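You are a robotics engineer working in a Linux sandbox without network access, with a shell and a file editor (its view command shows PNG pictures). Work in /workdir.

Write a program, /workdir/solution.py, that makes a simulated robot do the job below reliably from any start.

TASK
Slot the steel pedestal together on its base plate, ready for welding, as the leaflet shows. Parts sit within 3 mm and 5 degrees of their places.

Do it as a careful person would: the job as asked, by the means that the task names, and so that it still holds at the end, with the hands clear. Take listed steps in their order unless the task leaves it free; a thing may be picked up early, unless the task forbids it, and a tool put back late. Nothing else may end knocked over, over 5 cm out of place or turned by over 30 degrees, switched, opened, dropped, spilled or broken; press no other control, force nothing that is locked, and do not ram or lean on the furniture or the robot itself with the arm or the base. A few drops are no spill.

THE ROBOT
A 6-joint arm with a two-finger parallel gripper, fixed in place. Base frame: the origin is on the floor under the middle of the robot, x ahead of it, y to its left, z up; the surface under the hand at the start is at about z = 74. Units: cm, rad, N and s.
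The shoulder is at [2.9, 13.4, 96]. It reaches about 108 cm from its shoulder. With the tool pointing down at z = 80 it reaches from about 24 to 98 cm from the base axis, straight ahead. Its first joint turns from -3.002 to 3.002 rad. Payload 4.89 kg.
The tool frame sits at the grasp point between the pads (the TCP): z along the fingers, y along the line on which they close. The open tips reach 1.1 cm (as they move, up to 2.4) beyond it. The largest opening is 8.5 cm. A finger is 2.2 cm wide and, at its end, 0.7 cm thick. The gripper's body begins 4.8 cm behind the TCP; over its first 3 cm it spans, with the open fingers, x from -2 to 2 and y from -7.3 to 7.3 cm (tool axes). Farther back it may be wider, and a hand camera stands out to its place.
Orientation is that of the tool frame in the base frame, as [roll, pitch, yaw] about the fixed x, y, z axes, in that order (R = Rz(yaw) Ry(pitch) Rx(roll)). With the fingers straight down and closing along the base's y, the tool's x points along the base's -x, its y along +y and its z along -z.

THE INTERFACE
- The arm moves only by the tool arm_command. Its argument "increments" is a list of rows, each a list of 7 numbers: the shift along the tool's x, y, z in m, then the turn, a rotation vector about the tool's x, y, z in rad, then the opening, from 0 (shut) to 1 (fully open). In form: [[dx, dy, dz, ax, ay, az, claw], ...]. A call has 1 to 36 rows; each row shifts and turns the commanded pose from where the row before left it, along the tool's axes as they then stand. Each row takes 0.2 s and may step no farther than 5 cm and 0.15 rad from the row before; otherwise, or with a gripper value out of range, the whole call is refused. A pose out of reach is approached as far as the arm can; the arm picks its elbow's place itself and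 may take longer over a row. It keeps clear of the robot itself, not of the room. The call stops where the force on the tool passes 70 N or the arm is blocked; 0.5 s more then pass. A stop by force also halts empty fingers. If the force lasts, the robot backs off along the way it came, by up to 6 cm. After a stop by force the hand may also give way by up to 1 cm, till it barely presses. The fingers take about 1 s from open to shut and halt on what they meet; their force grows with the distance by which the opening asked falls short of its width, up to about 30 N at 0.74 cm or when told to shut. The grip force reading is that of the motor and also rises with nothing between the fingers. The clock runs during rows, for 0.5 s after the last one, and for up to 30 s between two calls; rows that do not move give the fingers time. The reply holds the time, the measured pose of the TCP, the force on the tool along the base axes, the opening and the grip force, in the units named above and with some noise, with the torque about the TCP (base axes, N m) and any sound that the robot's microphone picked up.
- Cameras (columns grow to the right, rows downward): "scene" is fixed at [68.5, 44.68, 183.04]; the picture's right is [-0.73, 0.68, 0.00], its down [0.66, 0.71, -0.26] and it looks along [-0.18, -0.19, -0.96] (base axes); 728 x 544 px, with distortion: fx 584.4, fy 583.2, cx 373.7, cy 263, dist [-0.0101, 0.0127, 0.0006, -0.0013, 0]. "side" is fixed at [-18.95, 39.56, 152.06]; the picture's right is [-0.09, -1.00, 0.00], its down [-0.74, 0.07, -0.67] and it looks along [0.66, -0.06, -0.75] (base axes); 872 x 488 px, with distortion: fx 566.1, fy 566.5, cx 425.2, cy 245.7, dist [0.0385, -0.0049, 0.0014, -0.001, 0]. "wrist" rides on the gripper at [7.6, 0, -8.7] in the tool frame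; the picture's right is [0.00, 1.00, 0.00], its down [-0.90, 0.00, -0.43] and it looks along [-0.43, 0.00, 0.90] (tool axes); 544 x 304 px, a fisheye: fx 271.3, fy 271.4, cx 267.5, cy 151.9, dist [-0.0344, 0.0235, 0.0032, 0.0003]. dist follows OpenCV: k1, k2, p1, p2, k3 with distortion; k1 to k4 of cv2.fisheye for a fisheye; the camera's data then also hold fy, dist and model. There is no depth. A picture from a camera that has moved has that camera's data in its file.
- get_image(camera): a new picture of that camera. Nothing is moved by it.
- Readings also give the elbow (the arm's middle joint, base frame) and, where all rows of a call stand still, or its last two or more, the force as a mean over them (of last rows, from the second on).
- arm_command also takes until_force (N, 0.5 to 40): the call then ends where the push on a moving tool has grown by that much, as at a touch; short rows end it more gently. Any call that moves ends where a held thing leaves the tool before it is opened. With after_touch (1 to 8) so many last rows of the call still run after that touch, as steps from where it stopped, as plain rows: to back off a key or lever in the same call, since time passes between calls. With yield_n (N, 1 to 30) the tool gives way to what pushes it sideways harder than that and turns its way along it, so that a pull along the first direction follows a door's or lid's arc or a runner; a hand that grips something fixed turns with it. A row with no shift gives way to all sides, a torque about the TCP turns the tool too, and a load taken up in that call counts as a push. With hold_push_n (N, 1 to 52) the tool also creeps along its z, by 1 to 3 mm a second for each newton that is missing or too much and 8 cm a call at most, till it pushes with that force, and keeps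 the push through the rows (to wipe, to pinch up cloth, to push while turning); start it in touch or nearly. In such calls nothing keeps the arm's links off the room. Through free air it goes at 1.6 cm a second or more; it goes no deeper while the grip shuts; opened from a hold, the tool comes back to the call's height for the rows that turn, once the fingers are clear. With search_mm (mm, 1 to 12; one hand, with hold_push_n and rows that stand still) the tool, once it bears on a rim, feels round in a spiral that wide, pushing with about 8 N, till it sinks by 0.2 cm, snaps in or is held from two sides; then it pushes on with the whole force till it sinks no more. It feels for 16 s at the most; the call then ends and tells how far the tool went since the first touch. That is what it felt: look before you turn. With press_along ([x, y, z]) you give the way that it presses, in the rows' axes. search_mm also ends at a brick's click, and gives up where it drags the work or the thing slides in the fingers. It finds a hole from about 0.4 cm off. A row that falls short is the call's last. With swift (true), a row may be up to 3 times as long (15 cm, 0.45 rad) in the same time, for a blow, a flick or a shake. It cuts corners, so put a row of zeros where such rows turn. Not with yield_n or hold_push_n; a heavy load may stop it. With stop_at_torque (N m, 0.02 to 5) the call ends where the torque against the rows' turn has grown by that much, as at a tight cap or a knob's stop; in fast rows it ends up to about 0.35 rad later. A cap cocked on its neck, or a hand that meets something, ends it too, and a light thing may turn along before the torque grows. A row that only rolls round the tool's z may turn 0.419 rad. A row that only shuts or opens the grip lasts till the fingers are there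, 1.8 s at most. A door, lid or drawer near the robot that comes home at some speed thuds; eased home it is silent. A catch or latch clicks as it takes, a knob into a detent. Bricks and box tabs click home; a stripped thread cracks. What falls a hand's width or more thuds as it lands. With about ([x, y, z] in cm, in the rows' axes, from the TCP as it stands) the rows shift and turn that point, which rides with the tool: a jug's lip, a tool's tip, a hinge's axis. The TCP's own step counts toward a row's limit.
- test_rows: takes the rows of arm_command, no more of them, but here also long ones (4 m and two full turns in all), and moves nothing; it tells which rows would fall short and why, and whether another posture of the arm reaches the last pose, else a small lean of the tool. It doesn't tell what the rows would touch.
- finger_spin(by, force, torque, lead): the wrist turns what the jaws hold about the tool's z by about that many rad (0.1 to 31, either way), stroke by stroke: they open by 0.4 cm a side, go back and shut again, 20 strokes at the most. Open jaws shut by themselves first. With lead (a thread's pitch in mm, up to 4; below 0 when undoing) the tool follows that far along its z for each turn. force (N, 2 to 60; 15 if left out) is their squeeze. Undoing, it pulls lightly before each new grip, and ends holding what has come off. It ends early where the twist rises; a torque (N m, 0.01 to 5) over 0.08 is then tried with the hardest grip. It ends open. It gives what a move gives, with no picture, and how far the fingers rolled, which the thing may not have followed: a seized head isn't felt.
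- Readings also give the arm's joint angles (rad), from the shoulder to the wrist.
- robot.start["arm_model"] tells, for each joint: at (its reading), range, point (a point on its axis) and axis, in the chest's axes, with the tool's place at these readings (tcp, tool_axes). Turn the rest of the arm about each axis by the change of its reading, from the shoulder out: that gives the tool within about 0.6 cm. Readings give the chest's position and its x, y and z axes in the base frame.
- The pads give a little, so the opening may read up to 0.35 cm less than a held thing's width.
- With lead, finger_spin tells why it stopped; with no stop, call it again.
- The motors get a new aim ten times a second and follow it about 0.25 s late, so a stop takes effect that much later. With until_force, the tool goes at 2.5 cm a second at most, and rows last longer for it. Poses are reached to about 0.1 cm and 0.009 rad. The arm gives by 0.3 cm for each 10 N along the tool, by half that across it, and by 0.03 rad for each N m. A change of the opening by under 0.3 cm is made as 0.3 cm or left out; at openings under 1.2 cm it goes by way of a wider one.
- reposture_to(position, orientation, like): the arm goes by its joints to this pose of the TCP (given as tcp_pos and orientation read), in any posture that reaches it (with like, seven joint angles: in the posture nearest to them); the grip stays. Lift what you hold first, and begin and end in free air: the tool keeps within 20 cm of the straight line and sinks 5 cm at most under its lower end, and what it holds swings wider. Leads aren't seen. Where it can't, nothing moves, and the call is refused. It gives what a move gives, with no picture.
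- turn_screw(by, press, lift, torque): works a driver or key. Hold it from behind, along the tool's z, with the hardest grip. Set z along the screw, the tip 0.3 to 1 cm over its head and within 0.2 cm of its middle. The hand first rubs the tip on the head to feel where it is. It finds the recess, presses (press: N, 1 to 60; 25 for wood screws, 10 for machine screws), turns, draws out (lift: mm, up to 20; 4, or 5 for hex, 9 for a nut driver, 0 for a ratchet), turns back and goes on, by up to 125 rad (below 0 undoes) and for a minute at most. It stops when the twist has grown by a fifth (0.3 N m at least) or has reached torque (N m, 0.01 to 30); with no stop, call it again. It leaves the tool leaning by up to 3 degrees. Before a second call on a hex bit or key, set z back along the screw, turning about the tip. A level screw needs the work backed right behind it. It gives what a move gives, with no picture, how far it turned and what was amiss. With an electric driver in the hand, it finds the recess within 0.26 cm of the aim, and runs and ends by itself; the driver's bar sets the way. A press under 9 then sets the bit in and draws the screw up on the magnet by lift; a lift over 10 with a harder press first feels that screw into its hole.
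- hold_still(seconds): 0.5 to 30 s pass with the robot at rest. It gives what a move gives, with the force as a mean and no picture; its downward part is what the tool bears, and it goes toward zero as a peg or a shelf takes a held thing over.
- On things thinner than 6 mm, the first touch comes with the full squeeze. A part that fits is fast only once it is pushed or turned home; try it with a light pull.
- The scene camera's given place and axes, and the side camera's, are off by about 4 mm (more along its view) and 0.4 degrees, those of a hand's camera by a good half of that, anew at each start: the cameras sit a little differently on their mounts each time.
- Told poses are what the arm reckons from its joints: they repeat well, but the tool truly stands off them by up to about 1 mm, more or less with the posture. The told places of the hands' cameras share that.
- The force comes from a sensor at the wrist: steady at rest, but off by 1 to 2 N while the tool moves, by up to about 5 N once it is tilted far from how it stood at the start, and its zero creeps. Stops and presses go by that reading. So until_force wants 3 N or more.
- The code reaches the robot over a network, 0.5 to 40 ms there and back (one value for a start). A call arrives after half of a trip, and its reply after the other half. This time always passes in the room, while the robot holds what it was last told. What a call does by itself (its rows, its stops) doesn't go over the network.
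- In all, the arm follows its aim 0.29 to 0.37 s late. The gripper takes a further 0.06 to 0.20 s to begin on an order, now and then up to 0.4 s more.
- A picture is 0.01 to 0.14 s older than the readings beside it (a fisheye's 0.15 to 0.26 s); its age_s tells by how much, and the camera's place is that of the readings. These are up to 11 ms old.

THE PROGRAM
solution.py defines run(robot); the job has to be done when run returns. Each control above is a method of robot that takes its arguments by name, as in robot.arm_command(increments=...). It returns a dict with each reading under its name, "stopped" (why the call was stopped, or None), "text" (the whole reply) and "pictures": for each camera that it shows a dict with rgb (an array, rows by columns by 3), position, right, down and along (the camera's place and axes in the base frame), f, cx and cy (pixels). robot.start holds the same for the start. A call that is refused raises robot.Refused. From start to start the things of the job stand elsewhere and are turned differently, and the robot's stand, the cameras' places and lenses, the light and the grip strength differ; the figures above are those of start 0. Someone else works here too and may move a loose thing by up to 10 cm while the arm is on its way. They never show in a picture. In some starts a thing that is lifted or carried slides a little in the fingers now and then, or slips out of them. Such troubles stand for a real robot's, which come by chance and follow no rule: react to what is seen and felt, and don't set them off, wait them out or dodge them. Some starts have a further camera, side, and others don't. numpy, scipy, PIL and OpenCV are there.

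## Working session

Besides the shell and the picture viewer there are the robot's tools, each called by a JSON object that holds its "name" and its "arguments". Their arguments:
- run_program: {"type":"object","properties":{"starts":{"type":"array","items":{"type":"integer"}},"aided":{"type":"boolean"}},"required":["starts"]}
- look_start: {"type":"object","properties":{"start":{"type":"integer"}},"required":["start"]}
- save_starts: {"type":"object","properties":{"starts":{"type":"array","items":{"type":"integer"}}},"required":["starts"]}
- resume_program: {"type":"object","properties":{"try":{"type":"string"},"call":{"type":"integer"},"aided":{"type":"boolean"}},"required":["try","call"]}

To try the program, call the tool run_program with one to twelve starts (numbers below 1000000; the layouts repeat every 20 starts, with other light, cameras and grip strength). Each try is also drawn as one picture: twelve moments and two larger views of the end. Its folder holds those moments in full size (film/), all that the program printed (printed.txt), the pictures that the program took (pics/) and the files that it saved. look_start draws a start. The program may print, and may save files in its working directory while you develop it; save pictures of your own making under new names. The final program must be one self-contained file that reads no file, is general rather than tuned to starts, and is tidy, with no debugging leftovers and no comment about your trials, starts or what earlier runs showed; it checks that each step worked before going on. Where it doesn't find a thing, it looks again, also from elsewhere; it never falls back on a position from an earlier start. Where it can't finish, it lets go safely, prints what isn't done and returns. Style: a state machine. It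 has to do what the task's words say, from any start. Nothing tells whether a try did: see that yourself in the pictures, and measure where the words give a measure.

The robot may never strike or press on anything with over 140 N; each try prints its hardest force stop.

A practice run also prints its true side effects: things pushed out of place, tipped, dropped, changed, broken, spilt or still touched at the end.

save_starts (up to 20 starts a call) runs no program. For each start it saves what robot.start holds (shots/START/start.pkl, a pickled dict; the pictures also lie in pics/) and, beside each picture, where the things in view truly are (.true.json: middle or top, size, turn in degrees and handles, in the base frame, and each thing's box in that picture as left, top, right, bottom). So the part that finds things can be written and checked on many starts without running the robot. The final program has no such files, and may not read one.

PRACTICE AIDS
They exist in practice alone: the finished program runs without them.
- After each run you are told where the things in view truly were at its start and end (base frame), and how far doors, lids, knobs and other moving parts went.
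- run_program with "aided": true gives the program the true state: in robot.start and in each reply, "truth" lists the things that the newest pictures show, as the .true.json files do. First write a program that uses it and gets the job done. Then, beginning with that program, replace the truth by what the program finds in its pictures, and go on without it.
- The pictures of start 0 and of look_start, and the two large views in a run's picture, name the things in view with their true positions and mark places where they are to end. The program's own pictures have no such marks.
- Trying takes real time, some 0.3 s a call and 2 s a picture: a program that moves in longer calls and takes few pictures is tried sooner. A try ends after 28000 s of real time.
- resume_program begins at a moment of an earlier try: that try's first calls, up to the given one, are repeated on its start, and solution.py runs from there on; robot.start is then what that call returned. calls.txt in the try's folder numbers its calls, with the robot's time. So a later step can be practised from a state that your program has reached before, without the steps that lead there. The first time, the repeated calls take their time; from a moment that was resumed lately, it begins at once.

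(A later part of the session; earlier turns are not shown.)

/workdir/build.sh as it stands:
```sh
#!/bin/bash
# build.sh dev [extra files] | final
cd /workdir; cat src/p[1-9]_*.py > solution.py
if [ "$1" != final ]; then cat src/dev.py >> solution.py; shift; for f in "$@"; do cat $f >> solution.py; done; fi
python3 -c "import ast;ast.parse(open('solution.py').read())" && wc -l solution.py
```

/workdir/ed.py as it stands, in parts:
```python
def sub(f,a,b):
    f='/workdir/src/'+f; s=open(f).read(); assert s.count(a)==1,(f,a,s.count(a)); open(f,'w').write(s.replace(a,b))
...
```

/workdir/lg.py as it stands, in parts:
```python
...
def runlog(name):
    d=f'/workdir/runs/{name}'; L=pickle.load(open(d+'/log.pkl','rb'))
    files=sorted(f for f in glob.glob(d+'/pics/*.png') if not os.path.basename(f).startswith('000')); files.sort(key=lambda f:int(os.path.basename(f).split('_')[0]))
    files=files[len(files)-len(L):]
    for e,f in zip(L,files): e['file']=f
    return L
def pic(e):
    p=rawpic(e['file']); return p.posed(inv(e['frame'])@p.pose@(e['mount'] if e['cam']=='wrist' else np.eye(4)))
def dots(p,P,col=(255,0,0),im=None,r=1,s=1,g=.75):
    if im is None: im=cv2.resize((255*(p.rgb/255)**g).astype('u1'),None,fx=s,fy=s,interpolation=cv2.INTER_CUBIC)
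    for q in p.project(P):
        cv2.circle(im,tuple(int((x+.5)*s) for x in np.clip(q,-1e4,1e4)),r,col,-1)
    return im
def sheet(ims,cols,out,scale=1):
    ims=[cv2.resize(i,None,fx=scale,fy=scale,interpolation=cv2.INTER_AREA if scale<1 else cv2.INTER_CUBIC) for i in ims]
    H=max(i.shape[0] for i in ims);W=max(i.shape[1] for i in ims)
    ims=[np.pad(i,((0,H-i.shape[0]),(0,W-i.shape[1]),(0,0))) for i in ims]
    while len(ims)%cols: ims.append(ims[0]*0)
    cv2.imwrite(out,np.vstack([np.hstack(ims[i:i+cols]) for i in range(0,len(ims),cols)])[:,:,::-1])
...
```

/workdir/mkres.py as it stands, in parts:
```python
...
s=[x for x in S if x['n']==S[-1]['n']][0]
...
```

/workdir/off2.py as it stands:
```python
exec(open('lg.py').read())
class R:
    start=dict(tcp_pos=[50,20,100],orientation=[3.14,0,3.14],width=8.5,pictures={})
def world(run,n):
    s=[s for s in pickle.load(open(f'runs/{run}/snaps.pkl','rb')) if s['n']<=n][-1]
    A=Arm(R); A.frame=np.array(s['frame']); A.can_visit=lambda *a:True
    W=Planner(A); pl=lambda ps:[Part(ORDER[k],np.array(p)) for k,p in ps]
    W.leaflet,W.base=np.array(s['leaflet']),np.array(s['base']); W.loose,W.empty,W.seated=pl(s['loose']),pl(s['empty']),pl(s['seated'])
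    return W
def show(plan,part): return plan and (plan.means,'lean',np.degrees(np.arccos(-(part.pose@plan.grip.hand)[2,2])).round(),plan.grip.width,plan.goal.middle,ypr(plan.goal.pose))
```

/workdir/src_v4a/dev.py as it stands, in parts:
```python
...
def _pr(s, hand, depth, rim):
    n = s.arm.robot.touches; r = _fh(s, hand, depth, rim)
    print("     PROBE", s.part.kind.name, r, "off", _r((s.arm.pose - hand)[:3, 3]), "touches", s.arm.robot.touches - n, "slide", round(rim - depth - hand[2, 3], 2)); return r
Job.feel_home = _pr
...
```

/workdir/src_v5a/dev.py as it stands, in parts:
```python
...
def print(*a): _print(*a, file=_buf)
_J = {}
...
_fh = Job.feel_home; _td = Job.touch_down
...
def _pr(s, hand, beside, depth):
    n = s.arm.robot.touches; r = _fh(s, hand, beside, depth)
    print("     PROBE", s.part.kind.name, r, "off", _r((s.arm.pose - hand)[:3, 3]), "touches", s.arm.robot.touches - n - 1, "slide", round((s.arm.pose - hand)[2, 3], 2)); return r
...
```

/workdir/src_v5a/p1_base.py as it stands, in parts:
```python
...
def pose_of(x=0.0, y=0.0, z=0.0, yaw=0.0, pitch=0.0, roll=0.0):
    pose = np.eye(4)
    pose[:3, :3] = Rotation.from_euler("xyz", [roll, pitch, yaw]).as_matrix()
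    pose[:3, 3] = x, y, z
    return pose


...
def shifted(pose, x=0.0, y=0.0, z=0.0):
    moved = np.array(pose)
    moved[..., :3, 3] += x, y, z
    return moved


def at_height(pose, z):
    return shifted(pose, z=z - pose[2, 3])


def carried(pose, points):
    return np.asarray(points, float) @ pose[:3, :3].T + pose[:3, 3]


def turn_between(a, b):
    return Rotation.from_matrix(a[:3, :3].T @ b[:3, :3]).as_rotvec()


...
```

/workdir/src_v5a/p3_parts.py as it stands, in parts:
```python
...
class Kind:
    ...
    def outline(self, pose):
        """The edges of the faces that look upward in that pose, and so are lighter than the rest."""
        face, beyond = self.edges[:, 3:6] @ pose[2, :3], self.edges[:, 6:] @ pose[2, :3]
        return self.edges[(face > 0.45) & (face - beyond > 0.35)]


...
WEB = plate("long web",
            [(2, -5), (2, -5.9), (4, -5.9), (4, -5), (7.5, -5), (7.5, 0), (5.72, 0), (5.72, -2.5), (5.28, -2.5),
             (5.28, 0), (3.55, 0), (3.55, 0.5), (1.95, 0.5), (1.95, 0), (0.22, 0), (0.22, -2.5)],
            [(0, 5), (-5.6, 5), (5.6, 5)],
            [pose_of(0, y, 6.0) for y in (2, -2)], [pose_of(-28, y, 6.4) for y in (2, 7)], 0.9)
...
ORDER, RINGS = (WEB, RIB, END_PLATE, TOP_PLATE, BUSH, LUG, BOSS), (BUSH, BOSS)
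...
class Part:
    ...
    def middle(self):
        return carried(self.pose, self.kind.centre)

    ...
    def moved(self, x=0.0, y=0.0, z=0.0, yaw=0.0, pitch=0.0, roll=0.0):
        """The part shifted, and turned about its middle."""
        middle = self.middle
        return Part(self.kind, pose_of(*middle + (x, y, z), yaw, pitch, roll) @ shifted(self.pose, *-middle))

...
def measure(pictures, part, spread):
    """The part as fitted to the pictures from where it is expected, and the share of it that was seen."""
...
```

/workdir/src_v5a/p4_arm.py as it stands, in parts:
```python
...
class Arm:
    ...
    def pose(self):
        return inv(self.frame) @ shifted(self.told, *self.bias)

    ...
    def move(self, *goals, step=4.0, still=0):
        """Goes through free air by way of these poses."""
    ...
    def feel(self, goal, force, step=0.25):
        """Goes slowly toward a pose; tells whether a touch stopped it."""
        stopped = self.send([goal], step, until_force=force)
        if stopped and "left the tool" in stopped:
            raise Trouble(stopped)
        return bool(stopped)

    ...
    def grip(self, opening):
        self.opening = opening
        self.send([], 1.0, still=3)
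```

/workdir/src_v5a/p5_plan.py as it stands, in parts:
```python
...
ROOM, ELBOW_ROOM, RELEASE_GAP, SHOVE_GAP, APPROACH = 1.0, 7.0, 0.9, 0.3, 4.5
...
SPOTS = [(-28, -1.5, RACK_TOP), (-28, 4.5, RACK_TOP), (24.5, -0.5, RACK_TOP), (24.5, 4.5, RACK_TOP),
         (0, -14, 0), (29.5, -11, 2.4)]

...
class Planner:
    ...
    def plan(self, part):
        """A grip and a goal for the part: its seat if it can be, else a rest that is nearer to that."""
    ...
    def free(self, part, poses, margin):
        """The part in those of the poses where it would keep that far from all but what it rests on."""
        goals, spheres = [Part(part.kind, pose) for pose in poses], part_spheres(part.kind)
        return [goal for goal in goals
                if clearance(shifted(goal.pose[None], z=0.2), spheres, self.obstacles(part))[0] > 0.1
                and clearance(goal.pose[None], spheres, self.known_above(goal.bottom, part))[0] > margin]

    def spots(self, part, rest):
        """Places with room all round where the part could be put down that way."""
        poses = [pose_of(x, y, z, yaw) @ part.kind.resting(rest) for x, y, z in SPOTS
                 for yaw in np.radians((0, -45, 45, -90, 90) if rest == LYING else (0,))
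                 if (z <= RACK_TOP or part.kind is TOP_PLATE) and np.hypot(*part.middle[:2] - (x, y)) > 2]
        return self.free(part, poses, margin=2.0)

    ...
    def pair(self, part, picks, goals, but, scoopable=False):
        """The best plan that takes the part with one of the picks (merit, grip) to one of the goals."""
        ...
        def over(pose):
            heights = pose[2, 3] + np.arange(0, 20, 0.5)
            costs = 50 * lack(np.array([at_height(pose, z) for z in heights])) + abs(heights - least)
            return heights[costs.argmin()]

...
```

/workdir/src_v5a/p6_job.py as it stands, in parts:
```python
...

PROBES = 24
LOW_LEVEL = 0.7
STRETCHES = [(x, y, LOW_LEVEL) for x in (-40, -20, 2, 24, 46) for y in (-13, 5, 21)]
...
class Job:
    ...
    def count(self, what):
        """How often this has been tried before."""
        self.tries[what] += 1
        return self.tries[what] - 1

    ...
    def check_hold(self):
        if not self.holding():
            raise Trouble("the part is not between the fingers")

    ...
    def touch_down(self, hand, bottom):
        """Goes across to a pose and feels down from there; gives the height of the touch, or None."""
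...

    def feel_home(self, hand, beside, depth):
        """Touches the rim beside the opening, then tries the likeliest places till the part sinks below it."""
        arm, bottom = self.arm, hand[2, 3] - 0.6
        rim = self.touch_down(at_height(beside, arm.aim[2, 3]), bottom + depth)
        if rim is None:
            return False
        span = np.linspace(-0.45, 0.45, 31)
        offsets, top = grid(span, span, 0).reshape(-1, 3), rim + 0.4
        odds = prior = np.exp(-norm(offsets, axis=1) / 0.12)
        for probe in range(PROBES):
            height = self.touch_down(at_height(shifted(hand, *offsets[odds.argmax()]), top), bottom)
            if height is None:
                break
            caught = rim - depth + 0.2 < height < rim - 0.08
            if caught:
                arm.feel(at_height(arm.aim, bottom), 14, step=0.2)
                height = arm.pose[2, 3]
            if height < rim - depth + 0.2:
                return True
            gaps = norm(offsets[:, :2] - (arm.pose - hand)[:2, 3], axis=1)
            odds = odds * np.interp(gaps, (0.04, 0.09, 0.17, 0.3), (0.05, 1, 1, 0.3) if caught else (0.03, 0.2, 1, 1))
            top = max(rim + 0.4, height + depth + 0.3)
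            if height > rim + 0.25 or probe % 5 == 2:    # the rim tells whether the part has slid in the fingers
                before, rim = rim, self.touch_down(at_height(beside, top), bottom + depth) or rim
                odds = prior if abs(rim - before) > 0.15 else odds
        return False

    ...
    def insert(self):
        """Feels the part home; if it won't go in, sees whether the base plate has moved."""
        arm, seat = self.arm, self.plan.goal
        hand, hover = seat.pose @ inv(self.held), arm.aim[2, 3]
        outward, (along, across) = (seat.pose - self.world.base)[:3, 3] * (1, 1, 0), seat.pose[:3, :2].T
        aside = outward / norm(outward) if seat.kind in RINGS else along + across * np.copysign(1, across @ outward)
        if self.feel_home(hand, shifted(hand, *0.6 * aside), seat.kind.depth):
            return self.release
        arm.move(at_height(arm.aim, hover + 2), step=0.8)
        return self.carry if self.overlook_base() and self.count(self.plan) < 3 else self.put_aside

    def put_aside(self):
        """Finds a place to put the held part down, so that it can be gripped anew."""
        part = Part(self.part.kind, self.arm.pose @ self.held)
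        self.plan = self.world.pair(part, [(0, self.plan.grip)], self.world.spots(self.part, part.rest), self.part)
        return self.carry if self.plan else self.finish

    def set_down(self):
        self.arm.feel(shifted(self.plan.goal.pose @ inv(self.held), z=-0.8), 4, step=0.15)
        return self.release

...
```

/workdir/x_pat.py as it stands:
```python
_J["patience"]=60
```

```bash
cd /workdir; cat > e1.py <<'E'
from ed import *
sub('p6_job.py','''    def feel_home(self, hand, beside, depth):
        """Touches the rim beside the opening, then tries the likeliest places till the part sinks below it."""
        arm, bottom = self.arm, hand[2, 3] - 0.6
        rim = self.touch_down(at_height(beside, arm.aim[2, 3]), bottom + depth)
        if rim is None:
            return False
''','''    def feel_home(self, hand, beside, rim, depth):
        """Tries the likeliest places till the part sinks below the height at which it touched the rim."""
        arm, bottom = self.arm, hand[2, 3] - 0.6
''')
sub('p6_job.py','''        """Feels the part home; if it won't go in, sees whether the base plate has moved."""
        arm, seat = self.arm, self.plan.goal
        hand, hover = seat.pose @ inv(self.held), arm.aim[2, 3]
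''','''        """Touches the rim, then feels the part home; if it won't go in, sees whether the base plate has moved."""
        arm, seat = self.arm, self.plan.goal
        hand, hover, depth = seat.pose @ inv(self.held), arm.aim[2, 3], seat.kind.depth
''')
sub('p6_job.py','''        if self.feel_home(hand, shifted(hand, *0.6 * aside), seat.kind.depth):
            return self.release
''','''        beside = shifted(hand, *0.6 * aside)
        rim = self.touch_down(at_height(beside, hover), hand[2, 3] + depth - 0.6)
        if rim and rim > hand[2, 3] + depth + FAR_SLIDE and self.count((self.plan, "regrip")) < 1:
            return self.regrip
        if rim and self.feel_home(hand, beside, rim, depth):
            return self.release
''')
sub('p6_job.py','''    def put_aside(self):''','''    def regrip(self):
        """Takes a part that has slid down to the fingertips deeper again, while it stands on the rim."""
        arm = self.arm
        arm.grip(self.plan.grip.width + RELEASE_GAP)
        arm.feel(shifted(arm.aim, z=-FAR_SLIDE), 4)
        arm.grip(0)
        self.check_hold()
        arm.move(shifted(arm.aim, z=2), step=0.5)
        return self.carry

    def put_aside(self):''')
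sub('p6_job.py','''PROBES = 24
LOW_LEVEL = 0.7''','''PROBES, FAR_SLIDE, LOW_LEVEL = 24, 2.6, 0.7''')
E
python3 e1.py; cat x_stop.py; grep -n "feel_home" -A10 src/dev.py
```

```text
_ch = Job.choose
def _choose(self):
    if len(self.world.seated) >= 4: raise _Abort
    return _ch(self)
Job.choose = _choose
69:_fh = Job.feel_home; _td = Job.touch_down
70-def _tdc(s, *a): s.arm.robot.touches += 1; return _td(s, *a)
71-Job.touch_down = _tdc
72-def _pr(s, hand, beside, depth):
73-    n = s.arm.robot.touches; r = _fh(s, hand, beside, depth)
74-    print("     PROBE", s.part.kind.name, r, "off", _r((s.arm.pose - hand)[:3, 3]), "touches", s.arm.robot.touches - n - 1, "slide", round((s.arm.pose - hand)[2, 3], 2)); return r
75:Job.feel_home = _pr
76-def _snap(J):
77-    A, W = J.arm, J.world; pl = lambda ps: [(ORDER.index(p.kind), p.pose.tolist()) for p in ps]
78-    return dict(n=A.robot.n, frame=A.frame.tolist(), mount=A.mount.tolist(), bias=A.bias.tolist(), leaflet=W.leaflet.tolist(), base=W.base.tolist(), loose=pl(W.loose), empty=pl(W.empty), seated=pl(W.seated), opening=float(A.opening),
79-                leads=[(float(l.promise), l.place.tolist(), l.kind and ORDER.index(l.kind), float(l.side)) for l in J.leads])
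80-def _restore(J, S):
81-    A, W = J.arm, J.world; pl = lambda ps: [Part(ORDER[k], np.array(p)) for k, p in ps]
82-    A.frame, A.mount, A.bias, W.leaflet, W.base = (np.array(S[k]) for k in ("frame", "mount", "bias", "leaflet", "base"))
83-    W.loose, W.empty, W.seated = pl(S["loose"]), pl(S["empty"]), pl(S["seated"]); A.aim = A.pose; A.opening = S["opening"]
84-    J.leads = [Lead(p, np.array(q), None if k is None else ORDER[k], h) for p, q, k, h in S["leads"]]
85-    J.calibrated = True; J.survey = J.choose; A.robot.n = S["n"]
```

```bash
cd /workdir; python3 - <<'E'
from ed import *
sub('dev.py','def _pr(s, hand, beside, depth):','def _pr(s, hand, beside, rim, depth):')
sub('dev.py','r = _fh(s, hand, beside, depth)','r = _fh(s, hand, beside, rim, depth)')
sub('dev.py','s.arm.robot.touches - n - 1','s.arm.robot.touches - n')
E
sed -i 's/>= 4/>= 1/' x_stop.py; ./build.sh dev x_pat.py x_stop.py
```

```text
1764 solution.py
```

{"name": "run_program", "arguments": {"starts": [91,95], "aided": true}}

```text
start 91: the program ran to its end; ended at 185 s after 96 calls; force stops 0; side effects: none; picture: runs/034_start91/film.png
truly, at the start (base frame, cm): long web middle [34.6, 64.3, 77.7], turned -45.0 degrees; long web middle [31.1, 60.8, 77.7], turned -45.0 degrees; cross rib middle [71.8, 27.2, 76.9], turned -45.0 degrees; cross rib middle [68.2, 23.7, 76.9], turned -45.0 degrees; cross rib middle [64.7, 20.2, 76.9], turned -45.0 degrees; end plate middle [22.6, 59.4, 77.4], turned -45.0 degrees; end plate middle [29.7, 52.3, 77.4], turned -45.0 degrees; slotted top plate middle [62.6, 11.0, 76.6], turned -45.0 degrees; wide bush middle [51.1, 22.2, 75.2], turned -156.0 degrees; wide bush middle [58.9, 3.3, 75.2], turned -115.0 degrees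; lifting lug middle [18.7, 54.1, 76.8], turned -45.0 degrees; lifting lug middle [24.4, 48.4, 76.8], turned -45.0 degrees; corner boss middle [83.9, 8.0, 75.2], turned -53.0 degrees; corner boss middle [91.3, 16.5, 75.2], turned 132.0 degrees; corner boss middle [44.5, 28.6, 75.2], turned -124.0 degrees; corner boss middle [63.7, 31.5, 75.2], turned 110.0 degrees
truly, at the end (base frame, cm): long web middle [34.6, 64.3, 77.7], turned -45.0 degrees; long web middle [50.9, 41.0, 77.3], turned -45.0 degrees; cross rib middle [71.8, 27.2, 76.9], turned -45.0 degrees; cross rib middle [68.2, 23.7, 76.9], turned -45.0 degrees; cross rib middle [64.7, 20.2, 76.9], turned -45.0 degrees; end plate middle [22.6, 59.4, 77.4], turned -45.0 degrees; end plate middle [29.7, 52.3, 77.4], turned -45.0 degrees; slotted top plate middle [62.6, 11.0, 76.6], turned -45.0 degrees; wide bush middle [51.1, 22.2, 75.2], turned -156.0 degrees; wide bush middle [58.9, 3.3, 75.2], turned -115.0 degrees; lifting lug middle [18.7, 54.1, 76.8], turned -45.0 degrees; lifting lug middle [24.4, 48.4, 76.8], turned -45.0 degrees; corner boss middle [83.9, 8.0, 75.2], turned -53.0 degrees; corner boss middle [91.3, 16.5, 75.2], turned 132.0 degrees; corner boss middle [44.5, 28.6, 75.2], turned -124.0 degrees; corner boss middle [63.7, 31.5, 75.2], turned 110.0 degrees
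END real 148 s; calls 96 pics 40 left ['long web', 'cross rib', 'cross rib', 'cross rib', 'end plate', 'end plate', 'top plate', '

start 95: the program ran to its end; ended at 192 s after 98 calls; force stops 0; side effects: none; picture: runs/034_start95/film.png
truly, at the start (base frame, cm): long web middle [20.5, 71.4, 77.7], turned -45.0 degrees; long web middle [17.0, 67.9, 77.7], turned -45.0 degrees; cross rib middle [57.6, 34.3, 76.9], turned -45.0 degrees; cross rib middle [54.1, 30.8, 76.9], turned -45.0 degrees; cross rib middle [50.6, 27.2, 76.9], turned -45.0 degrees; end plate middle [8.5, 66.5, 77.4], turned -45.0 degrees; end plate middle [15.6, 59.4, 77.4], turned -45.0 degrees; slotted top plate middle [48.4, 18.0, 76.6], turned -45.0 degrees; wide bush middle [53.5, 53.8, 75.2], turned -19.0 degrees; wide bush middle [79.5, 30.0, 75.2], turned 18.0 degrees; lifting lug middle [4.6, 61.2, 76.8], turned -45.0 degrees; lifting lug middle [10.3, 55.5, 76.8], turned -45.0 degrees; corner boss middle [49.0, 6.7, 75.2], turned -113.0 degrees; corner boss middle [69.3, 14.2, 75.2], turned 1.0 degrees; corner boss middle [35.5, 31.0, 75.2], turned -64.0 degrees; corner boss middle [74.4, 31.0, 75.2], turned -144.0 degrees
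truly, at the end (base frame, cm): long web middle [20.5, 71.4, 77.7], turned -45.0 degrees; long web middle [36.8, 48.1, 77.3], turned -45.0 degrees; cross rib middle [57.6, 34.3, 76.9], turned -45.0 degrees; cross rib middle [54.1, 30.8, 76.9], turned -45.0 degrees; cross rib middle [50.6, 27.2, 76.9], turned -45.0 degrees; end plate middle [8.5, 66.5, 77.4], turned -45.0 degrees; end plate middle [15.6, 59.4, 77.4], turned -45.0 degrees; slotted top plate middle [48.4, 18.0, 76.6], turned -45.0 degrees; wide bush middle [53.5, 53.8, 75.2], turned -19.0 degrees; wide bush middle [79.5, 30.0, 75.2], turned 18.0 degrees; lifting lug middle [4.6, 61.2, 76.8], turned -45.0 degrees; lifting lug middle [10.3, 55.5, 76.8], turned -45.0 degrees; corner boss middle [49.0, 6.7, 75.2], turned -113.0 degrees; corner boss middle [69.3, 14.2, 75.2], turned 1.0 degrees; corner boss middle [35.5, 31.0, 75.2], turned -64.0 degrees; corner boss middle [74.4, 31.0, 75.2], turned -144.0 degrees
END real 148 s; calls 98 pics 41 left ['long web', 'cross rib', 'cross rib', 'cross rib', 'end plate', 'end plate', 'top plate', '
```

```bash
cd /workdir; cat mkres.py; sed -n 86,100p src/dev.py; cat x_res.py | cut -c1-200
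```

```text
"""mkres.py RUN CALL : writes x_res.py with the last snapshot at or before CALL"""
import pickle,sys
S=[s for s in pickle.load(open(f'runs/{sys.argv[1]}/snaps.pkl','rb')) if s['n']<=int(sys.argv[2])]
s=[x for x in S if x['n']==S[-1]['n']][0]
open('x_res.py','w').write(f'\n_J["resume"] = {s!r}\n'); print('resume at call',s['n'],'loose',len(s['loose']),'seated',len(s['seated']),'leads',len(s['leads']))
def run(robot):
    import pickle, traceback
    spy = _Spy(robot); job = _J["job"] = Job(spy); t = _time.time(); _J["state"] = ""
    try:
        if "resume" in _J: _restore(job, _J["resume"])
        if "setup" in _J: _J["setup"](job)
        job.run()
    except _Abort: pass
    except Exception: print("CRASH", traceback.format_exc())
    print("END real", round(_time.time() - t), "s; calls", spy.n, "pics", len(spy.log), "left", [s.kind.name for s in job.world.empty])
    pickle.dump(spy.log, open("log.pkl", "wb")); pickle.dump(spy.snaps, open("snaps.pkl", "wb"))
    open("full.txt", "w").write(_buf.getvalue())
    _print("\n".join(l[:130] for l in _buf.getvalue().split("\n") if l.startswith(("END", "CRASH", "Trace", "  File", "NOTE search")) or "Error" in l)[-500:])

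_J["resume"] = {'n': 448, 'frame': [[0.7078269441894095, 0.7063858839752412, 0.0, 46.07065503938224], [-0.7063858839752412, 0.7078269441894095, 0.0, 50.33614191099875], [0.0, 0.0, 1.0000000000000002, 
```

```bash
cd /workdir; python3 mkres.py 033_start91 80; cat > x_mid.py <<'E'

def _setup(J):
    W = J.world; cv = J.arm.can_visit; J.arm.can_visit = lambda *a: True
    J.part = min((p for p in W.loose if p.kind is WEB), key=lambda p: p.middle[1])
    J.plan = W.plan(J.part); J.arm.can_visit = cv
    J.plan.goal = max((s for s in W.empty if s.kind is WEB), key=lambda s: s.middle[1])
    J.held = inv(J.plan.grip.hand); J.arm.opening = 0
    goal = J.plan.goal
    goal.pose = min(goal.pose @ WEB.turns, key=lambda p: norm(turn_between(p @ inv(J.held), J.arm.pose)))
    J.survey = J.insert
_J["setup"] = _setup
E
./build.sh dev x_pat.py x_stop.py x_res.py x_mid.py
```

```text
resume at call 77 loose 16 seated 0 leads 37
1777 solution.py
```

{"name": "resume_program", "arguments": {"try": "033_start91", "call": 88, "aided": true}}

```text
start 91: the program ran to its end; ended at 593 s after 210 calls; force stops 0; side effects: none; picture: runs/035_start91/film.png
truly, at the start (base frame, cm): long web middle [34.6, 64.3, 77.7], turned -45.0 degrees; long web middle [31.1, 60.8, 77.7], turned -45.0 degrees; cross rib middle [71.8, 27.2, 76.9], turned -45.0 degrees; cross rib middle [68.2, 23.7, 76.9], turned -45.0 degrees; cross rib middle [64.7, 20.2, 76.9], turned -45.0 degrees; end plate middle [22.6, 59.4, 77.4], turned -45.0 degrees; end plate middle [29.7, 52.3, 77.4], turned -45.0 degrees; slotted top plate middle [62.6, 11.0, 76.6], turned -45.0 degrees; wide bush middle [51.1, 22.2, 75.2], turned -156.0 degrees; wide bush middle [58.9, 3.3, 75.2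], turned -115.0 degrees; lifting lug middle [18.7, 54.1, 76.8], turned -45.0 degrees; lifting lug middle [24.4, 48.4, 76.8], turned -45.0 degrees; corner boss middle [83.9, 8.0, 75.2], turned -53.0 degrees; corner boss middle [91.3, 16.5, 75.2], turned 132.0 degrees; corner boss middle [44.5, 28.6, 75.2], turned -124.0 degrees; corner boss middle [63.7, 31.5, 75.2], turned 110.0 degrees
truly, at the end (base frame, cm): long web middle [34.6, 64.4, 77.7], turned -45.0 degrees; long web middle [48.1, 38.2, 77.3], turned -45.0 degrees; cross rib middle [71.8, 27.2, 76.9], turned -45.0 degrees; cross rib middle [68.2, 23.7, 76.9], turned -45.0 degrees; cross rib middle [64.7, 20.2, 76.9], turned -45.0 degrees; end plate middle [22.4, 59.3, 77.4], turned -46.0 degrees; end plate middle [29.4, 52.1, 77.4], turned -45.0 degrees; slotted top plate middle [62.6, 11.0, 76.6], turned -45.0 degrees; wide bush middle [51.1, 22.2, 75.2], turned -156.0 degrees; wide bush middle [58.9, 3.3, 75.2], turned -115.0 degrees; lifting lug middle [18.7, 54.1, 76.8], turned -45.0 degrees; lifting lug middle [24.4, 48.4, 76.8], turned -45.0 degrees; corner boss middle [83.9, 8.0, 75.2], turned -53.0 degrees; corner boss middle [91.3, 16.5, 75.2], turned 132.0 degrees; corner boss middle [44.5, 28.6, 75.2], turned -124.0 degrees; corner boss middle [63.7, 31.5, 75.2], turned 110.0 degrees
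END real 294 s; calls 287 pics 20 left ['long web', 'cross rib', 'cross rib', 'cross rib', 'end plate', 'end plate', 'top plate',
```

```bash
cd /workdir; grep -v "^   \[.* r [0-9]*: F" runs/035_start91/full.txt | cut -c1-190 | head -50
```

```text
     plan ('long web [-28.0, 2.0, 3.7] ypr [0.0, 0.0, 0.0]', ('', 'pick', '[-28.0, 2.0, 5.6] lean 0 twist -79', 'w', 0.4, 'tips', [0.0, 0.0, -3.2], 'to', 'long web [0.0, 2.0, 3.3] ypr [0.0, 
== insert long web call 77 t=179.9 w=0.39
   [82] t=187.8 4 at [0.66, 2.63, 6.59] F [0.4, 0.2, 0.5] M [-0.02, 0.07, -0.01] w 1.29 | None
== carry long web call 84 t=190.8 w=0.39
   [86] pic wrist tcp [0.09, 1.97, 9.26] TRUE-exp [-1.72, 0.05, -0.49] at [-1.63, 2.02, 6.88] yaw -45.0 tilt 1
     fit_edges ([-0.002, 0.01, 0.0, 0.0], 0.96)
== insert long web call 86 t=194.0 w=0.39
     PROBE long web False off [-0.42, -0.17, 1.41] touches 29 slide 1.41
   [196] pic wrist tcp [0.0, -2.93, 20.04] TRUE-exp [0.06, 1.85, -0.57] at [0.07, -1.09, 17.58] yaw -135.0 tilt 0
== put_aside long web call 196 t=361.3 w=0.39
== carry long web call 197 t=361.3 w=0.39
== set_down long web call 198 t=365.9 w=0.39
== release long web call 199 t=370.6 w=0.39
   [200] t=372.0  at [-27.98, -1.47, 7.02] F [0.6, 0.6, 0.1] M [-0.12, 0.09, -0.02] w 1.29 | None
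   [201] t=373.6  at [-27.98, -1.5, 10.99] F [0.5, 0.1, -0.2] M [-0.02, 0.11, 0.01] w 1.29 | None
== examine  call 201 t=373.6 w=1.29 lead 1.00 [-28.0, -1.5, 1.4]
   [203] pic wrist tcp [-29.85, -2.9, 15.36] 
   [205] pic wrist tcp [-28.06, -3.79, 15.36] 
   [207] pic wrist tcp [-26.27, -2.88, 15.34] 
     find ('long web', [-28.0, -1.5, 1.4], 'long web [-29.86, -1.49, 1.6] ypr [-4.2, 0.0, 90.0]', 'TRUE-exp [0.02, 0.04, -0.02] at [-29.84, -1.45, 1.58] yaw -49.0 tilt 90')
     plan ('long web [-29.86, -1.49, 1.6] ypr [-4.2, 0.0, 90.0]', ('shove', 'pick', '[-29.6, 2.2, 3.8] lean 0 twist 16', 'w', 0, 'tips', [0.0, -0.2, -6.4], 'to', 'long web [-30.08, -4.48, 1.
== approach long web call 207 t=383.9 w=8.52
   [209] pic wrist tcp [-29.65, 2.18, 8.25] TRUE-exp [0.02, 0.04, -0.02] at [-29.84, -1.45, 1.58] yaw -49.0 tilt 90
     fit_edges ([-0.022, 0.003, -0.0, 0.0, 0.0, -0.0], 1.0)
== shove long web call 209 t=409.1 w=0.0
   [210] t=410.4  at [-29.67, 2.19, 5.23] F [0.3, 0.2, 0.1] M [-0.06, 0.05, 0.01] w 0.0 | None
   [212] t=414.4  at [-29.61, 2.14, 3.9] F [0.6, -0.2, -0.2] M [0.0, 0.09, -0.01] w 0.0 | None
   [214] t=417.4  at [-29.63, 2.19, 7.86] F [0.4, 0.0, 0.1] M [-0.02, 0.07, -0.01] w 0.0 | None
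== examine  call 214 t=417.4 w=0.0 lead 1.00 [-30.1, -4.5, 1.4]
   [216] pic wrist tcp [-31.85, -5.91, 15.33] 
   [218] pic wrist tcp [-30.0, -6.77, 15.34] 
   [220] pic wrist tcp [-28.26, -5.92, 15.25] 
     find ('long web', [-30.1, -4.5, 1.4], 'long web [-29.86, -1.75, 1.6] ypr [-3.3, 0.0, 90.0]', 'TRUE-exp [0.02, 0.02, -0.02] at [-29.84, -1.73, 1.58] yaw -48.0 tilt 90')
     plan ('long web [-29.86, -1.75, 1.6] ypr [-3.3, 0.0, 90.0]', ('shove', 'pick', '[-21.0, -2.3, 3.8] lean 0 twist 8', 'w', 0, 'tips', [8.9, -0.2, -2.7], 'to', 'long web [-37.85, -1.29, 1.
== approach long web call 220 t=425.6 w=8.52
   [222] pic wrist tcp [-20.95, -2.28, 8.25] TRUE-exp [0.02, 0.02, -0.02] at [-29.84, -1.73, 1.58] yaw -48.0 tilt 90
     fit_edges ([-0.039, 0.036, 0.0, -0.0, 0.0, 0.0], 0.8)
== shove long web call 222 t=450.2 w=0.0
   [223] t=451.7  at [-20.95, -2.28, 5.2] F [0.5, 0.3, 0.0] M [-0.05, 0.08, -0.01] w 0.0 | None
   [225] t=455.8  at [-20.96, -2.27, 3.88] F [0.3, 0.3, -0.2] M [-0.02, 0.05, 0.0] w 0.0 | None
   [226] t=460.8 6 at [-29.49, -1.82, 3.88] F [1.2, -0.4, -0.1] M [0.01, 0.11, 0.0] w 0.0 | None
   [227] t=462.4  at [-29.02, -1.79, 7.89] F [0.3, 0.2, -0.8] M [-0.03, 0.06, -0.02] w 0.0 | None
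== examine  call 227 t=462.4 w=0.0 lead 1.00 [-37.8, -1.3, 1.4]
   [229] pic wrist tcp [-39.64, -2.71, 15.32] 
   [231] pic wrist tcp [-37.86, -3.65, 15.32] 
   [233] pic wrist tcp [-36.05, -2.75, 15.31] 
     find ('long web', [-37.8, -1.3, 1.4], 'long web [-37.59, -1.26, 1.6] ypr [-3.4, -0.0, 90.0]', 'TRUE-exp [0.04, 0.03, -0.02] at [-37.55, -1.23, 1.58] yaw -48.0 tilt 90')
     plan ('long web [-37.59, -1.26, 1.6] ypr [-3.4, -0.0, 90.0]', ('', 'pick', '[-37.6, -1.5, 3.5] lean 0 twist 113', 'w', 5, 'tips', [0.0, -0.18, -2.5], 'to', 'long web [26.5, -12.6, 3.1] 
== approach long web call 235 t=470.8 w=8.49
   [237] pic wrist tcp [-37.6, -1.53, 8.0] TRUE-exp [0.04, 0.03, -0.02] at [-37.55, -1.23, 1.58] yaw -48.0 tilt 90
```

```bash
cd /workdir; cat > q28.py <<'E'
exec(open('off2.py').read())
ims=[]
for a in sys.argv[1:]:
    run,n,name,dz=a.split(':'); n=int(n); e=[e for e in runlog(run) if e['n']==n][0]; p=pic(e); kind=[k for k in ORDER if name in k.name][0]
    if not ims: print(e.keys())
    hand=p.pose@inv(e['mount'])
    T=[(carried(inv(e['frame']),t['centre']),t) for t in e['truth'] if name in t['name']]; q,t=min(T,key=lambda c:norm(c[0]-p.eye))
    true=Part(kind,pose_of(*q,np.radians(t['yaw']+45))@pose_of(*-kind.centre))
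    res=[]
    for dx in np.arange(-7,7.1,0.4):
        g=Part(kind,true.pose@pose_of(dx,0,float(dz)))
        f,s=measure([p],g,(0.5,0.5,0.3,0.02,0.02,0.02)); res.append((round(s,2),round(dx,1),carried(inv(true.pose),f.middle).round(2)-kind.centre))
    for r in sorted(res,key=lambda r:-r[0])[:6]: print(r)
    print()
    ims.append(dots(p,carried(true.pose,kind.outline(true.pose)[:,:3]),s=1.5))
sheet(ims,2,'v/a.png')
E
python3 q28.py 035_start91:86:web:0.2 033_start95:89:web:0
```

```text
dict_keys(['n', 'cam', 'frame', 'mount', 'tcp', 'held', 'state', 'kind', 'part', 'truth', 'width', 'leaflet', 'file'])
(np.float64(0.82), np.float64(0.2), array([-0.11, -0.08, -0.09]))
(np.float64(0.79), np.float64(-5.0), array([-5.23, -0.09,  0.19]))
(np.float64(0.76), np.float64(-5.4), array([-5.36, -0.08,  0.12]))
(np.float64(0.76), np.float64(-4.2), array([-4.16, -0.04,  0.2 ]))
(np.float64(0.75), np.float64(-2.2), array([-2.19, -0.06,  0.16]))
(np.float64(0.75), np.float64(-0.2), array([-0.41, -0.08, -0.07]))

(np.float64(0.81), np.float64(-5.4), array([-5.26, -0.09,  0.02]))
(np.float64(0.81), np.float64(-5.0), array([-5.17, -0.09,  0.09]))
(np.float64(0.78), np.float64(-6.6), array([-6.32, -0.08, -0.08]))
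(np.float64(0.78), np.float64(-6.2), array([-6.17, -0.08,  0.03]))
(np.float64(0.77), np.float64(-4.2), array([-4.1 , -0.07,  0.01]))
(np.float64(0.76), np.float64(-5.8), array([-6.02, -0.08,  0.08]))
```

View /workdir/v/a.png

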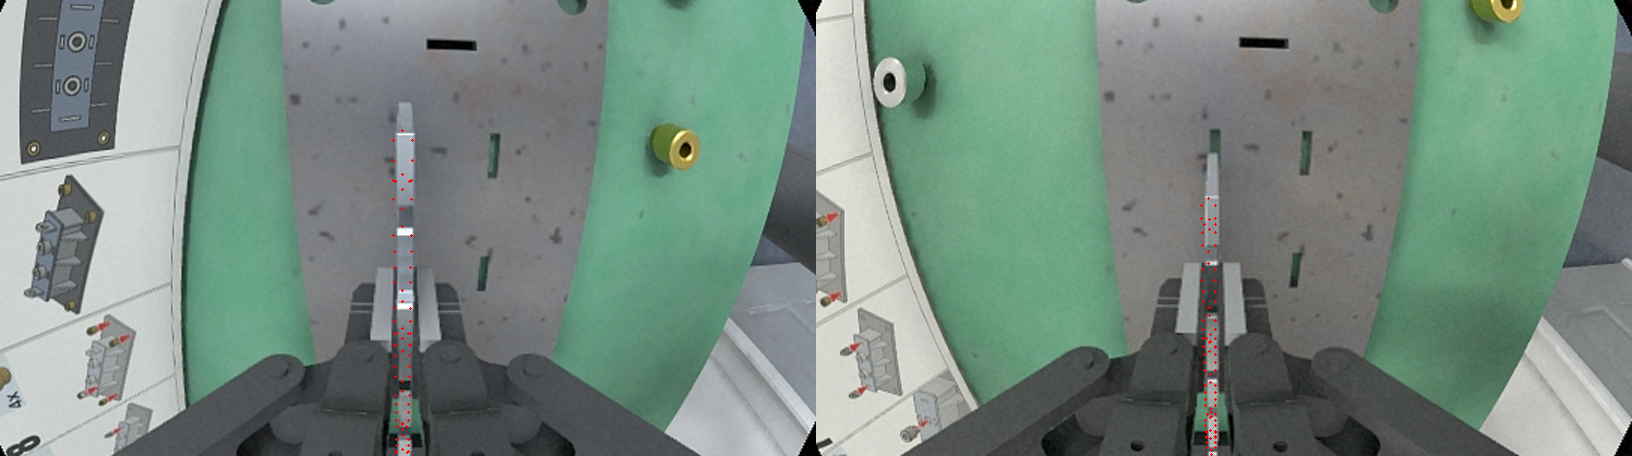

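```bash
cd /workdir; cat > e1.py <<'E'
from ed import *
sub('p5_plan.py','''    def spots(self, part, rest):''','''    def spots(self, part, rest, margin=2.0):''')
sub('p5_plan.py','''        return self.free(part, poses, margin=2.0)''','''        return self.free(part, poses, margin)''')
sub('p5_plan.py','''         (0, -14, 0), (29.5, -11, 2.4)]''','''         (0, -14, 0), (0, 14, 0), (29.5, -11, 2.4)]''')
sub('p6_job.py','''        """Finds a place to put the held part down, so that it can be gripped anew."""
        part = Part(self.part.kind, self.arm.pose @ self.held)
        self.plan = self.world.pair(part, [(0, self.plan.grip)], self.world.spots(self.part, part.rest), self.part)
        return self.carry if self.plan else self.finish
''','''        """Finds a place to put the held part down for a new grip, at best with room for it to fall over."""
        part, picks = Part(self.part.kind, self.arm.pose @ self.held), [(0, self.plan.grip)]
        for margin in (6.0, 4.0, 2.0):
            self.plan = self.world.pair(part, picks, self.world.spots(self.part, part.rest, margin), self.part)
            if self.plan:
                return self.carry
        return self.finish
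''')
E
python3 e1.py; python3 mkres.py 033_start95 82; ./build.sh dev x_pat.py x_stop.py x_res.py x_mid.py
```

```text
resume at call 79 loose 16 seated 0 leads 49
1780 solution.py
```

{"name": "resume_program", "arguments": {"try": "033_start95", "call": 89, "aided": true}}

```text
start 95: the program ran to its end; ended at 617 s after 206 calls; force stops 0; side effects: none; picture: runs/036_start95/film.png
truly, at the start (base frame, cm): long web middle [20.5, 71.4, 77.7], turned -45.0 degrees; long web middle [17.0, 67.9, 77.7], turned -45.0 degrees; cross rib middle [57.6, 34.3, 76.9], turned -45.0 degrees; cross rib middle [54.1, 30.8, 76.9], turned -45.0 degrees; cross rib middle [50.6, 27.2, 76.9], turned -45.0 degrees; end plate middle [8.5, 66.5, 77.4], turned -45.0 degrees; end plate middle [15.6, 59.4, 77.4], turned -45.0 degrees; slotted top plate middle [48.4, 18.0, 76.6], turned -45.0 degrees; wide bush middle [53.5, 53.8, 75.2], turned -19.0 degrees; wide bush middle [79.5, 30.0, 75.2], turned 18.0 degrees; lifting lug middle [4.6, 61.2, 76.8], turned -45.0 degrees; lifting lug middle [10.3, 55.5, 76.8], turned -45.0 degrees; corner boss middle [49.0, 6.7, 75.2], turned -113.0 degrees; corner boss middle [69.3, 14.2, 75.2], turned 1.0 degrees; corner boss middle [35.5, 31.0, 75.2], turned -64.0 degrees; corner boss middle [74.4, 31.0, 75.2], turned -144.0 degrees
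truly, at the end (base frame, cm): long web middle [20.1, 71.2, 77.7], turned -45.0 degrees; long web middle [33.9, 45.3, 77.3], turned 135.0 degrees; cross rib middle [57.6, 34.3, 76.9], turned -45.0 degrees; cross rib middle [54.1, 30.8, 76.9], turned -45.0 degrees; cross rib middle [50.6, 27.2, 76.9], turned -45.0 degrees; end plate middle [8.5, 66.5, 77.4], turned -45.0 degrees; end plate middle [15.6, 59.4, 77.4], turned -45.0 degrees; slotted top plate middle [48.4, 18.0, 76.6], turned -45.0 degrees; wide bush middle [53.5, 53.8, 75.2], turned -19.0 degrees; wide bush middle [79.5, 30.0, 75.2], turned 18.0 degrees; lifting lug middle [4.6, 61.2, 76.8], turned -45.0 degrees; lifting lug middle [10.3, 55.5, 76.8], turned -45.0 degrees; corner boss middle [49.0, 6.7, 75.2], turned -113.0 degrees; corner boss middle [69.3, 14.2, 75.2], turned 1.0 degrees; corner boss middle [35.5, 31.0, 75.2], turned -64.0 degrees; corner boss middle [74.4, 31.0, 75.2], turned -144.0 degrees
END real 331 s; calls 285 pics 28 left ['long web', 'cross rib', 'cross rib', 'cross rib', 'end plate', 'end plate', 'top plate',
```

```bash
cd /workdir; grep -v "^   \[.* r [0-9]*: F" runs/036_start95/full.txt | grep -v "test_rows\|pic wrist tcp [^T]*$" | cut -c1-170 | head -50
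```

```text
     plan ('long web [-28.0, 2.0, 3.7] ypr [0.0, 0.0, 0.0]', ('', 'pick', '[-28.0, 2.0, 5.6] lean 0 twist -65', 'w', 0.4, 'tips', [0.0, 0.0, -3.2], 'to', 'long web [0.0, 
== insert long web call 79 t=186.2 w=0.4
   [83] t=193.1 4 at [0.58, 2.62, 6.67] F [-0.2, 0.2, 0.2] M [-0.04, -0.02, 0.02] w 1.28 | None
== carry long web call 85 t=196.3 w=0.4
   [87] pic wrist tcp [0.07, 1.96, 9.27] TRUE-exp [-4.38, 0.16, -0.6] at [-4.31, 2.12, 6.78] yaw -45.0 tilt 0
     fit_edges ([0.019, 0.013, -0.0, 0.0], 1.0)
== insert long web call 87 t=199.5 w=0.4
     PROBE long web False off [0.08, 0.33, 4.05] touches 30 slide 4.05
   [191] pic wrist tcp [-0.05, -2.93, 19.92] TRUE-exp [-0.01, 4.07, -3.35] at [-0.06, 1.13, 14.68] yaw -135.0 tilt 3
== put_aside long web call 191 t=367.1 w=0.4
== carry long web call 192 t=367.1 w=0.4
   [193] t=370.7  at [-21.62, -0.67, 9.55] F [-0.1, 0.0, 0.5] M [0.02, -0.03, -0.01] w 0.0 | r 15: the held thing left the tool
trouble: stopped in row 15: the held thing left the tool; the commanded pose is now the measured one
== recover long web call 193 t=370.7 w=0.0
== examine  call 195 t=373.7 w=1.01 lead 1.00 [-21.6, -0.7, 0.7]
     find ('long web', [-21.6, -0.7, 0.7], None, 'TRUE-exp [5.37, 5.54, 3.48] at [-16.26, 4.88, 1.48] yaw -111.0 tilt 87')
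== examine  call 201 t=383.6 w=8.53 lead 1.00 [-28.0, 2.0, 0.5]
     find ('long web', [-28.0, 2.0, 0.5], None, 'TRUE-exp [-0.21, 4.64, 5.88] at [-28.21, 6.64, 3.68] yaw -45.0 tilt 9')
== scan  call 207 t=420.0 w=8.53 lead 0.63 [-20.0, 5.0, 0.7]
     sightings ('long web', [(0.56, [-16.0, 5.0], 1.6), (0.29, [-18.0, 10.0], 1.6), (0.29, [-14.0, -0.0], 1.6), (0.26, [-32.0, 17.0], 0.0), (0.25, [-30.0, 14.0], 0.0)])
== scan  call 209 t=446.8 w=8.53 lead 0.62 [-28.0, 0.0, 6.4]
     sightings ('long web', [(0.3, [-30.0, -7.0], 0.0), (0.29, [-31.0, -7.0], 0.0), (0.27, [-27.0, -7.0], 0.0), (0.26, [-40.0, 12.0], 0.0), (0.26, [-38.0, 9.0], 0.0)])
== scan  call 211 t=450.6 w=8.53 lead 0.61 [-20.0, -13.0, 0.7]
     sightings ('long web', [(0.22, [-8.0, -1.0], 0.0), (0.22, [-8.0, -2.0], 0.0), (0.21, [-10.0, -6.0], 0.0), (0.21, [-10.0, -4.0], 0.0), (0.21, [-22.0, -20.0], 1.6)])
== scan  call 213 t=454.6 w=8.53 lead 0.59 [-40.0, 5.0, 0.7]
     sightings ('long web', [(0.26, [-51.0, 15.0], 0.0), (0.24, [-29.0, 15.0], 0.0), (0.24, [-52.0, 17.0], 0.0), (0.23, [-30.0, 13.0], 0.0), (0.22, [-28.0, 16.0], 0.0)])
== scan  call 215 t=459.0 w=8.53 lead 0.58 [-20.0, 21.0, 0.7]
     sightings ('long web', [(0.3, [-21.0, 26.0], 0.0), (0.3, [-21.0, 31.0], 0.0), (0.29, [-21.0, 29.0], 0.0), (0.29, [-21.0, 23.0], 0.0), (0.25, [-31.0, 32.0], 0.0)])
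== scan  call 217 t=463.2 w=8.53 lead 0.58 [0.0, 0.0, 3.5]
     sightings ('long web', [(0.22, [13.0, -2.0], 0.0), (0.21, [-12.0, 3.0], 0.0), (0.21, [13.0, -6.0], 0.0), (0.21, [-13.0, 5.0], 0.0), (0.2, [12.0, 3.0], 0.0)])
== scan  call 219 t=468.2 w=8.53 lead 0.58 [-40.0, -13.0, 0.7]
     sightings ('long web', [(0.27, [-52.0, -2.0], 0.0), (0.26, [-51.0, -2.0], 0.0), (0.25, [-50.0, -4.0], 0.0), (0.22, [-31.0, -23.0], 0.0), (0.22, [-32.0, -23.0], 0.0)]
== scan  call 221 t=473.7 w=8.53 lead 0.58 [0.0, 0.0, 6.2]
     sightings ('long web', [(0.27, [13.0, -6.0], 0.0), (0.23, [13.0, -3.0], 0.0), (0.22, [-11.0, 3.0], 0.0), (0.21, [-13.0, -8.0], 0.0), (0.2, [12.0, -5.0], 0.0)])
== scan  call 223 t=480.2 w=8.53 lead 0.57 [2.0, 5.0, 0.7]
     sightings ('long web', [(0.22, [13.0, 8.0], 0.0), (0.2, [-9.0, 8.0], 0.0), (0.2, [-9.0, 8.0], 0.0), (0.19, [15.0, 10.0], 0.0), (0.19, [-11.0, 7.0], 0.0)])
== scan  call 225 t=483.2 w=8.53 lead 0.56 [2.0, -13.0, 0.7]
     sightings ('long web', [(0.24, [-8.0, -4.0], 0.0), (0.23, [-9.0, -3.0], 0.0), (0.22, [-10.0, -1.0], 0.0), (0.21, [12.0, -23.0], 0.0), (0.21, [5.0, -23.0], 0.0)])
== examine  call 227 t=487.0 w=8.53 lead 0.56 [-16.0, 5.0, 0.7]
     find ('long web', [-16.0, 5.0, 0.7], 'long web [-16.11, 4.77, 1.48] ypr [-66.4, 1.4, 86.7]', 'TRUE-exp [-0.15, 0.11, -0.01] at [-16.26, 4.88, 1.48] yaw -111.0 tilt 8
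     plan ('long web [-16.11, 4.77, 1.48] ypr [-66.4, 1.4, 86.7]', ('', 'pick', '[-16.2, 4.7, 3.4] lean 4 twist -11', 'w', 5, 'tips', [0.0, -0.18, -2.5], 'to', 'long web 
== approach long web call 235 t=497.2 w=8.53
   [237] pic wrist tcp [-15.95, 4.75, 7.94] TRUE-exp [-0.15, 0.11, -0.01] at [-16.26, 4.88, 1.48] yaw -111.0 tilt 87
     fit_edges ([-0.023, -0.003, 0.0, 0.001, 0.0, 0.0], 0.99)
== grasp long web call 237 t=514.7 w=6.05
   [240] t=521.3 5 at [-16.24, 4.74, 3.09] F [-0.4, -0.7, 3.0] M [0.05, -0.03, 0.01] w 6.05 | None
== carry long web call 243 t=525.6 w=5.0
== set_down long web call 244 t=531.2 w=5.0
== release long web call 245 t=536.6 w=5.0
   [246] t=538.3  at [31.59, -9.19, 5.0] F [-0.4, 0.4, 0.3] M [-0.06, -0.07, 0.0] w 5.96 | None
```

```bash
cd /workdir; cat > e1.py <<'E'
from ed import *
sub('p6_job.py','''    def feel_home(self, hand, beside, rim, depth):
        """Tries the likeliest places till the part sinks below the height at which it touched the rim."""
        arm, bottom = self.arm, hand[2, 3] - 0.6
''','''    def feel_home(self, hand, beside, depth):
        """Touches the rim beside the opening, then tries the likeliest places till the part sinks below it."""
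        arm, bottom = self.arm, hand[2, 3] - 0.6
        rim = self.touch_down(at_height(beside, arm.aim[2, 3]), bottom + depth)
        if rim is None:
            return False
''')
sub('p6_job.py','''        for probe in range(PROBES):
''','''        for probe in range(PROBES):
            if rim > hand[2, 3] + depth + FAR_SLIDE:
                break
''')
sub('p6_job.py','''        """Touches the rim, then feels the part home; if it won't go in, sees whether the base plate has moved."""''','''        """Feels the part home; if it won't go in, sees whether it has slid far or the base plate has moved."""''')
sub('p6_job.py','''        beside = shifted(hand, *0.6 * aside)
        rim = self.touch_down(at_height(beside, hover), hand[2, 3] + depth - 0.6)
        if rim and rim > hand[2, 3] + depth + FAR_SLIDE and self.count((self.plan, "regrip")) < 1:
            return self.regrip
        if rim and self.feel_home(hand, beside, rim, depth):
            return self.release
''','''        if self.feel_home(hand, shifted(hand, *0.6 * aside), depth):
            return self.release
        if arm.pose[2, 3] > hand[2, 3] + depth + FAR_SLIDE:
            return self.regrip
''')
sub('p6_job.py','''        arm.move(shifted(arm.aim, z=2), step=0.5)
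        return self.carry
''','''        arm.move(shifted(arm.aim, z=FAR_SLIDE), step=0.5)
        return self.carry if self.count((self.plan, "regrip")) < 1 else self.put_aside
''')
sub('p6_job.py','''        part, picks = Part(self.part.kind, self.arm.pose @ self.held), [(0, self.plan.grip)]
        for margin''','''        part, picks = Part(self.part.kind, self.arm.pose @ self.held), [(0, self.plan.grip)]
        self.held = inv(self.arm.pose) @ shifted(part.pose, z=-FAR_SLIDE)    # it may hang that much lower
        for margin''')
sub('p6_job.py','''self.arm.feel(shifted(self.plan.goal.pose @ inv(self.held), z=-0.8), 4, step=0.15)''','''self.arm.feel(shifted(self.plan.goal.pose @ inv(self.held), z=-0.8 - FAR_SLIDE), 4, step=0.15)''')
sub('dev.py','def _pr(s, hand, beside, rim, depth):','def _pr(s, hand, beside, depth):')
sub('dev.py','r = _fh(s, hand, beside, rim, depth)','r = _fh(s, hand, beside, depth)')
sub('dev.py','s.arm.robot.touches - n,','s.arm.robot.touches - n - 1,')
E
python3 e1.py; ./build.sh dev x_pat.py x_stop.py x_res.py x_mid.py
```

```text
1784 solution.py
```

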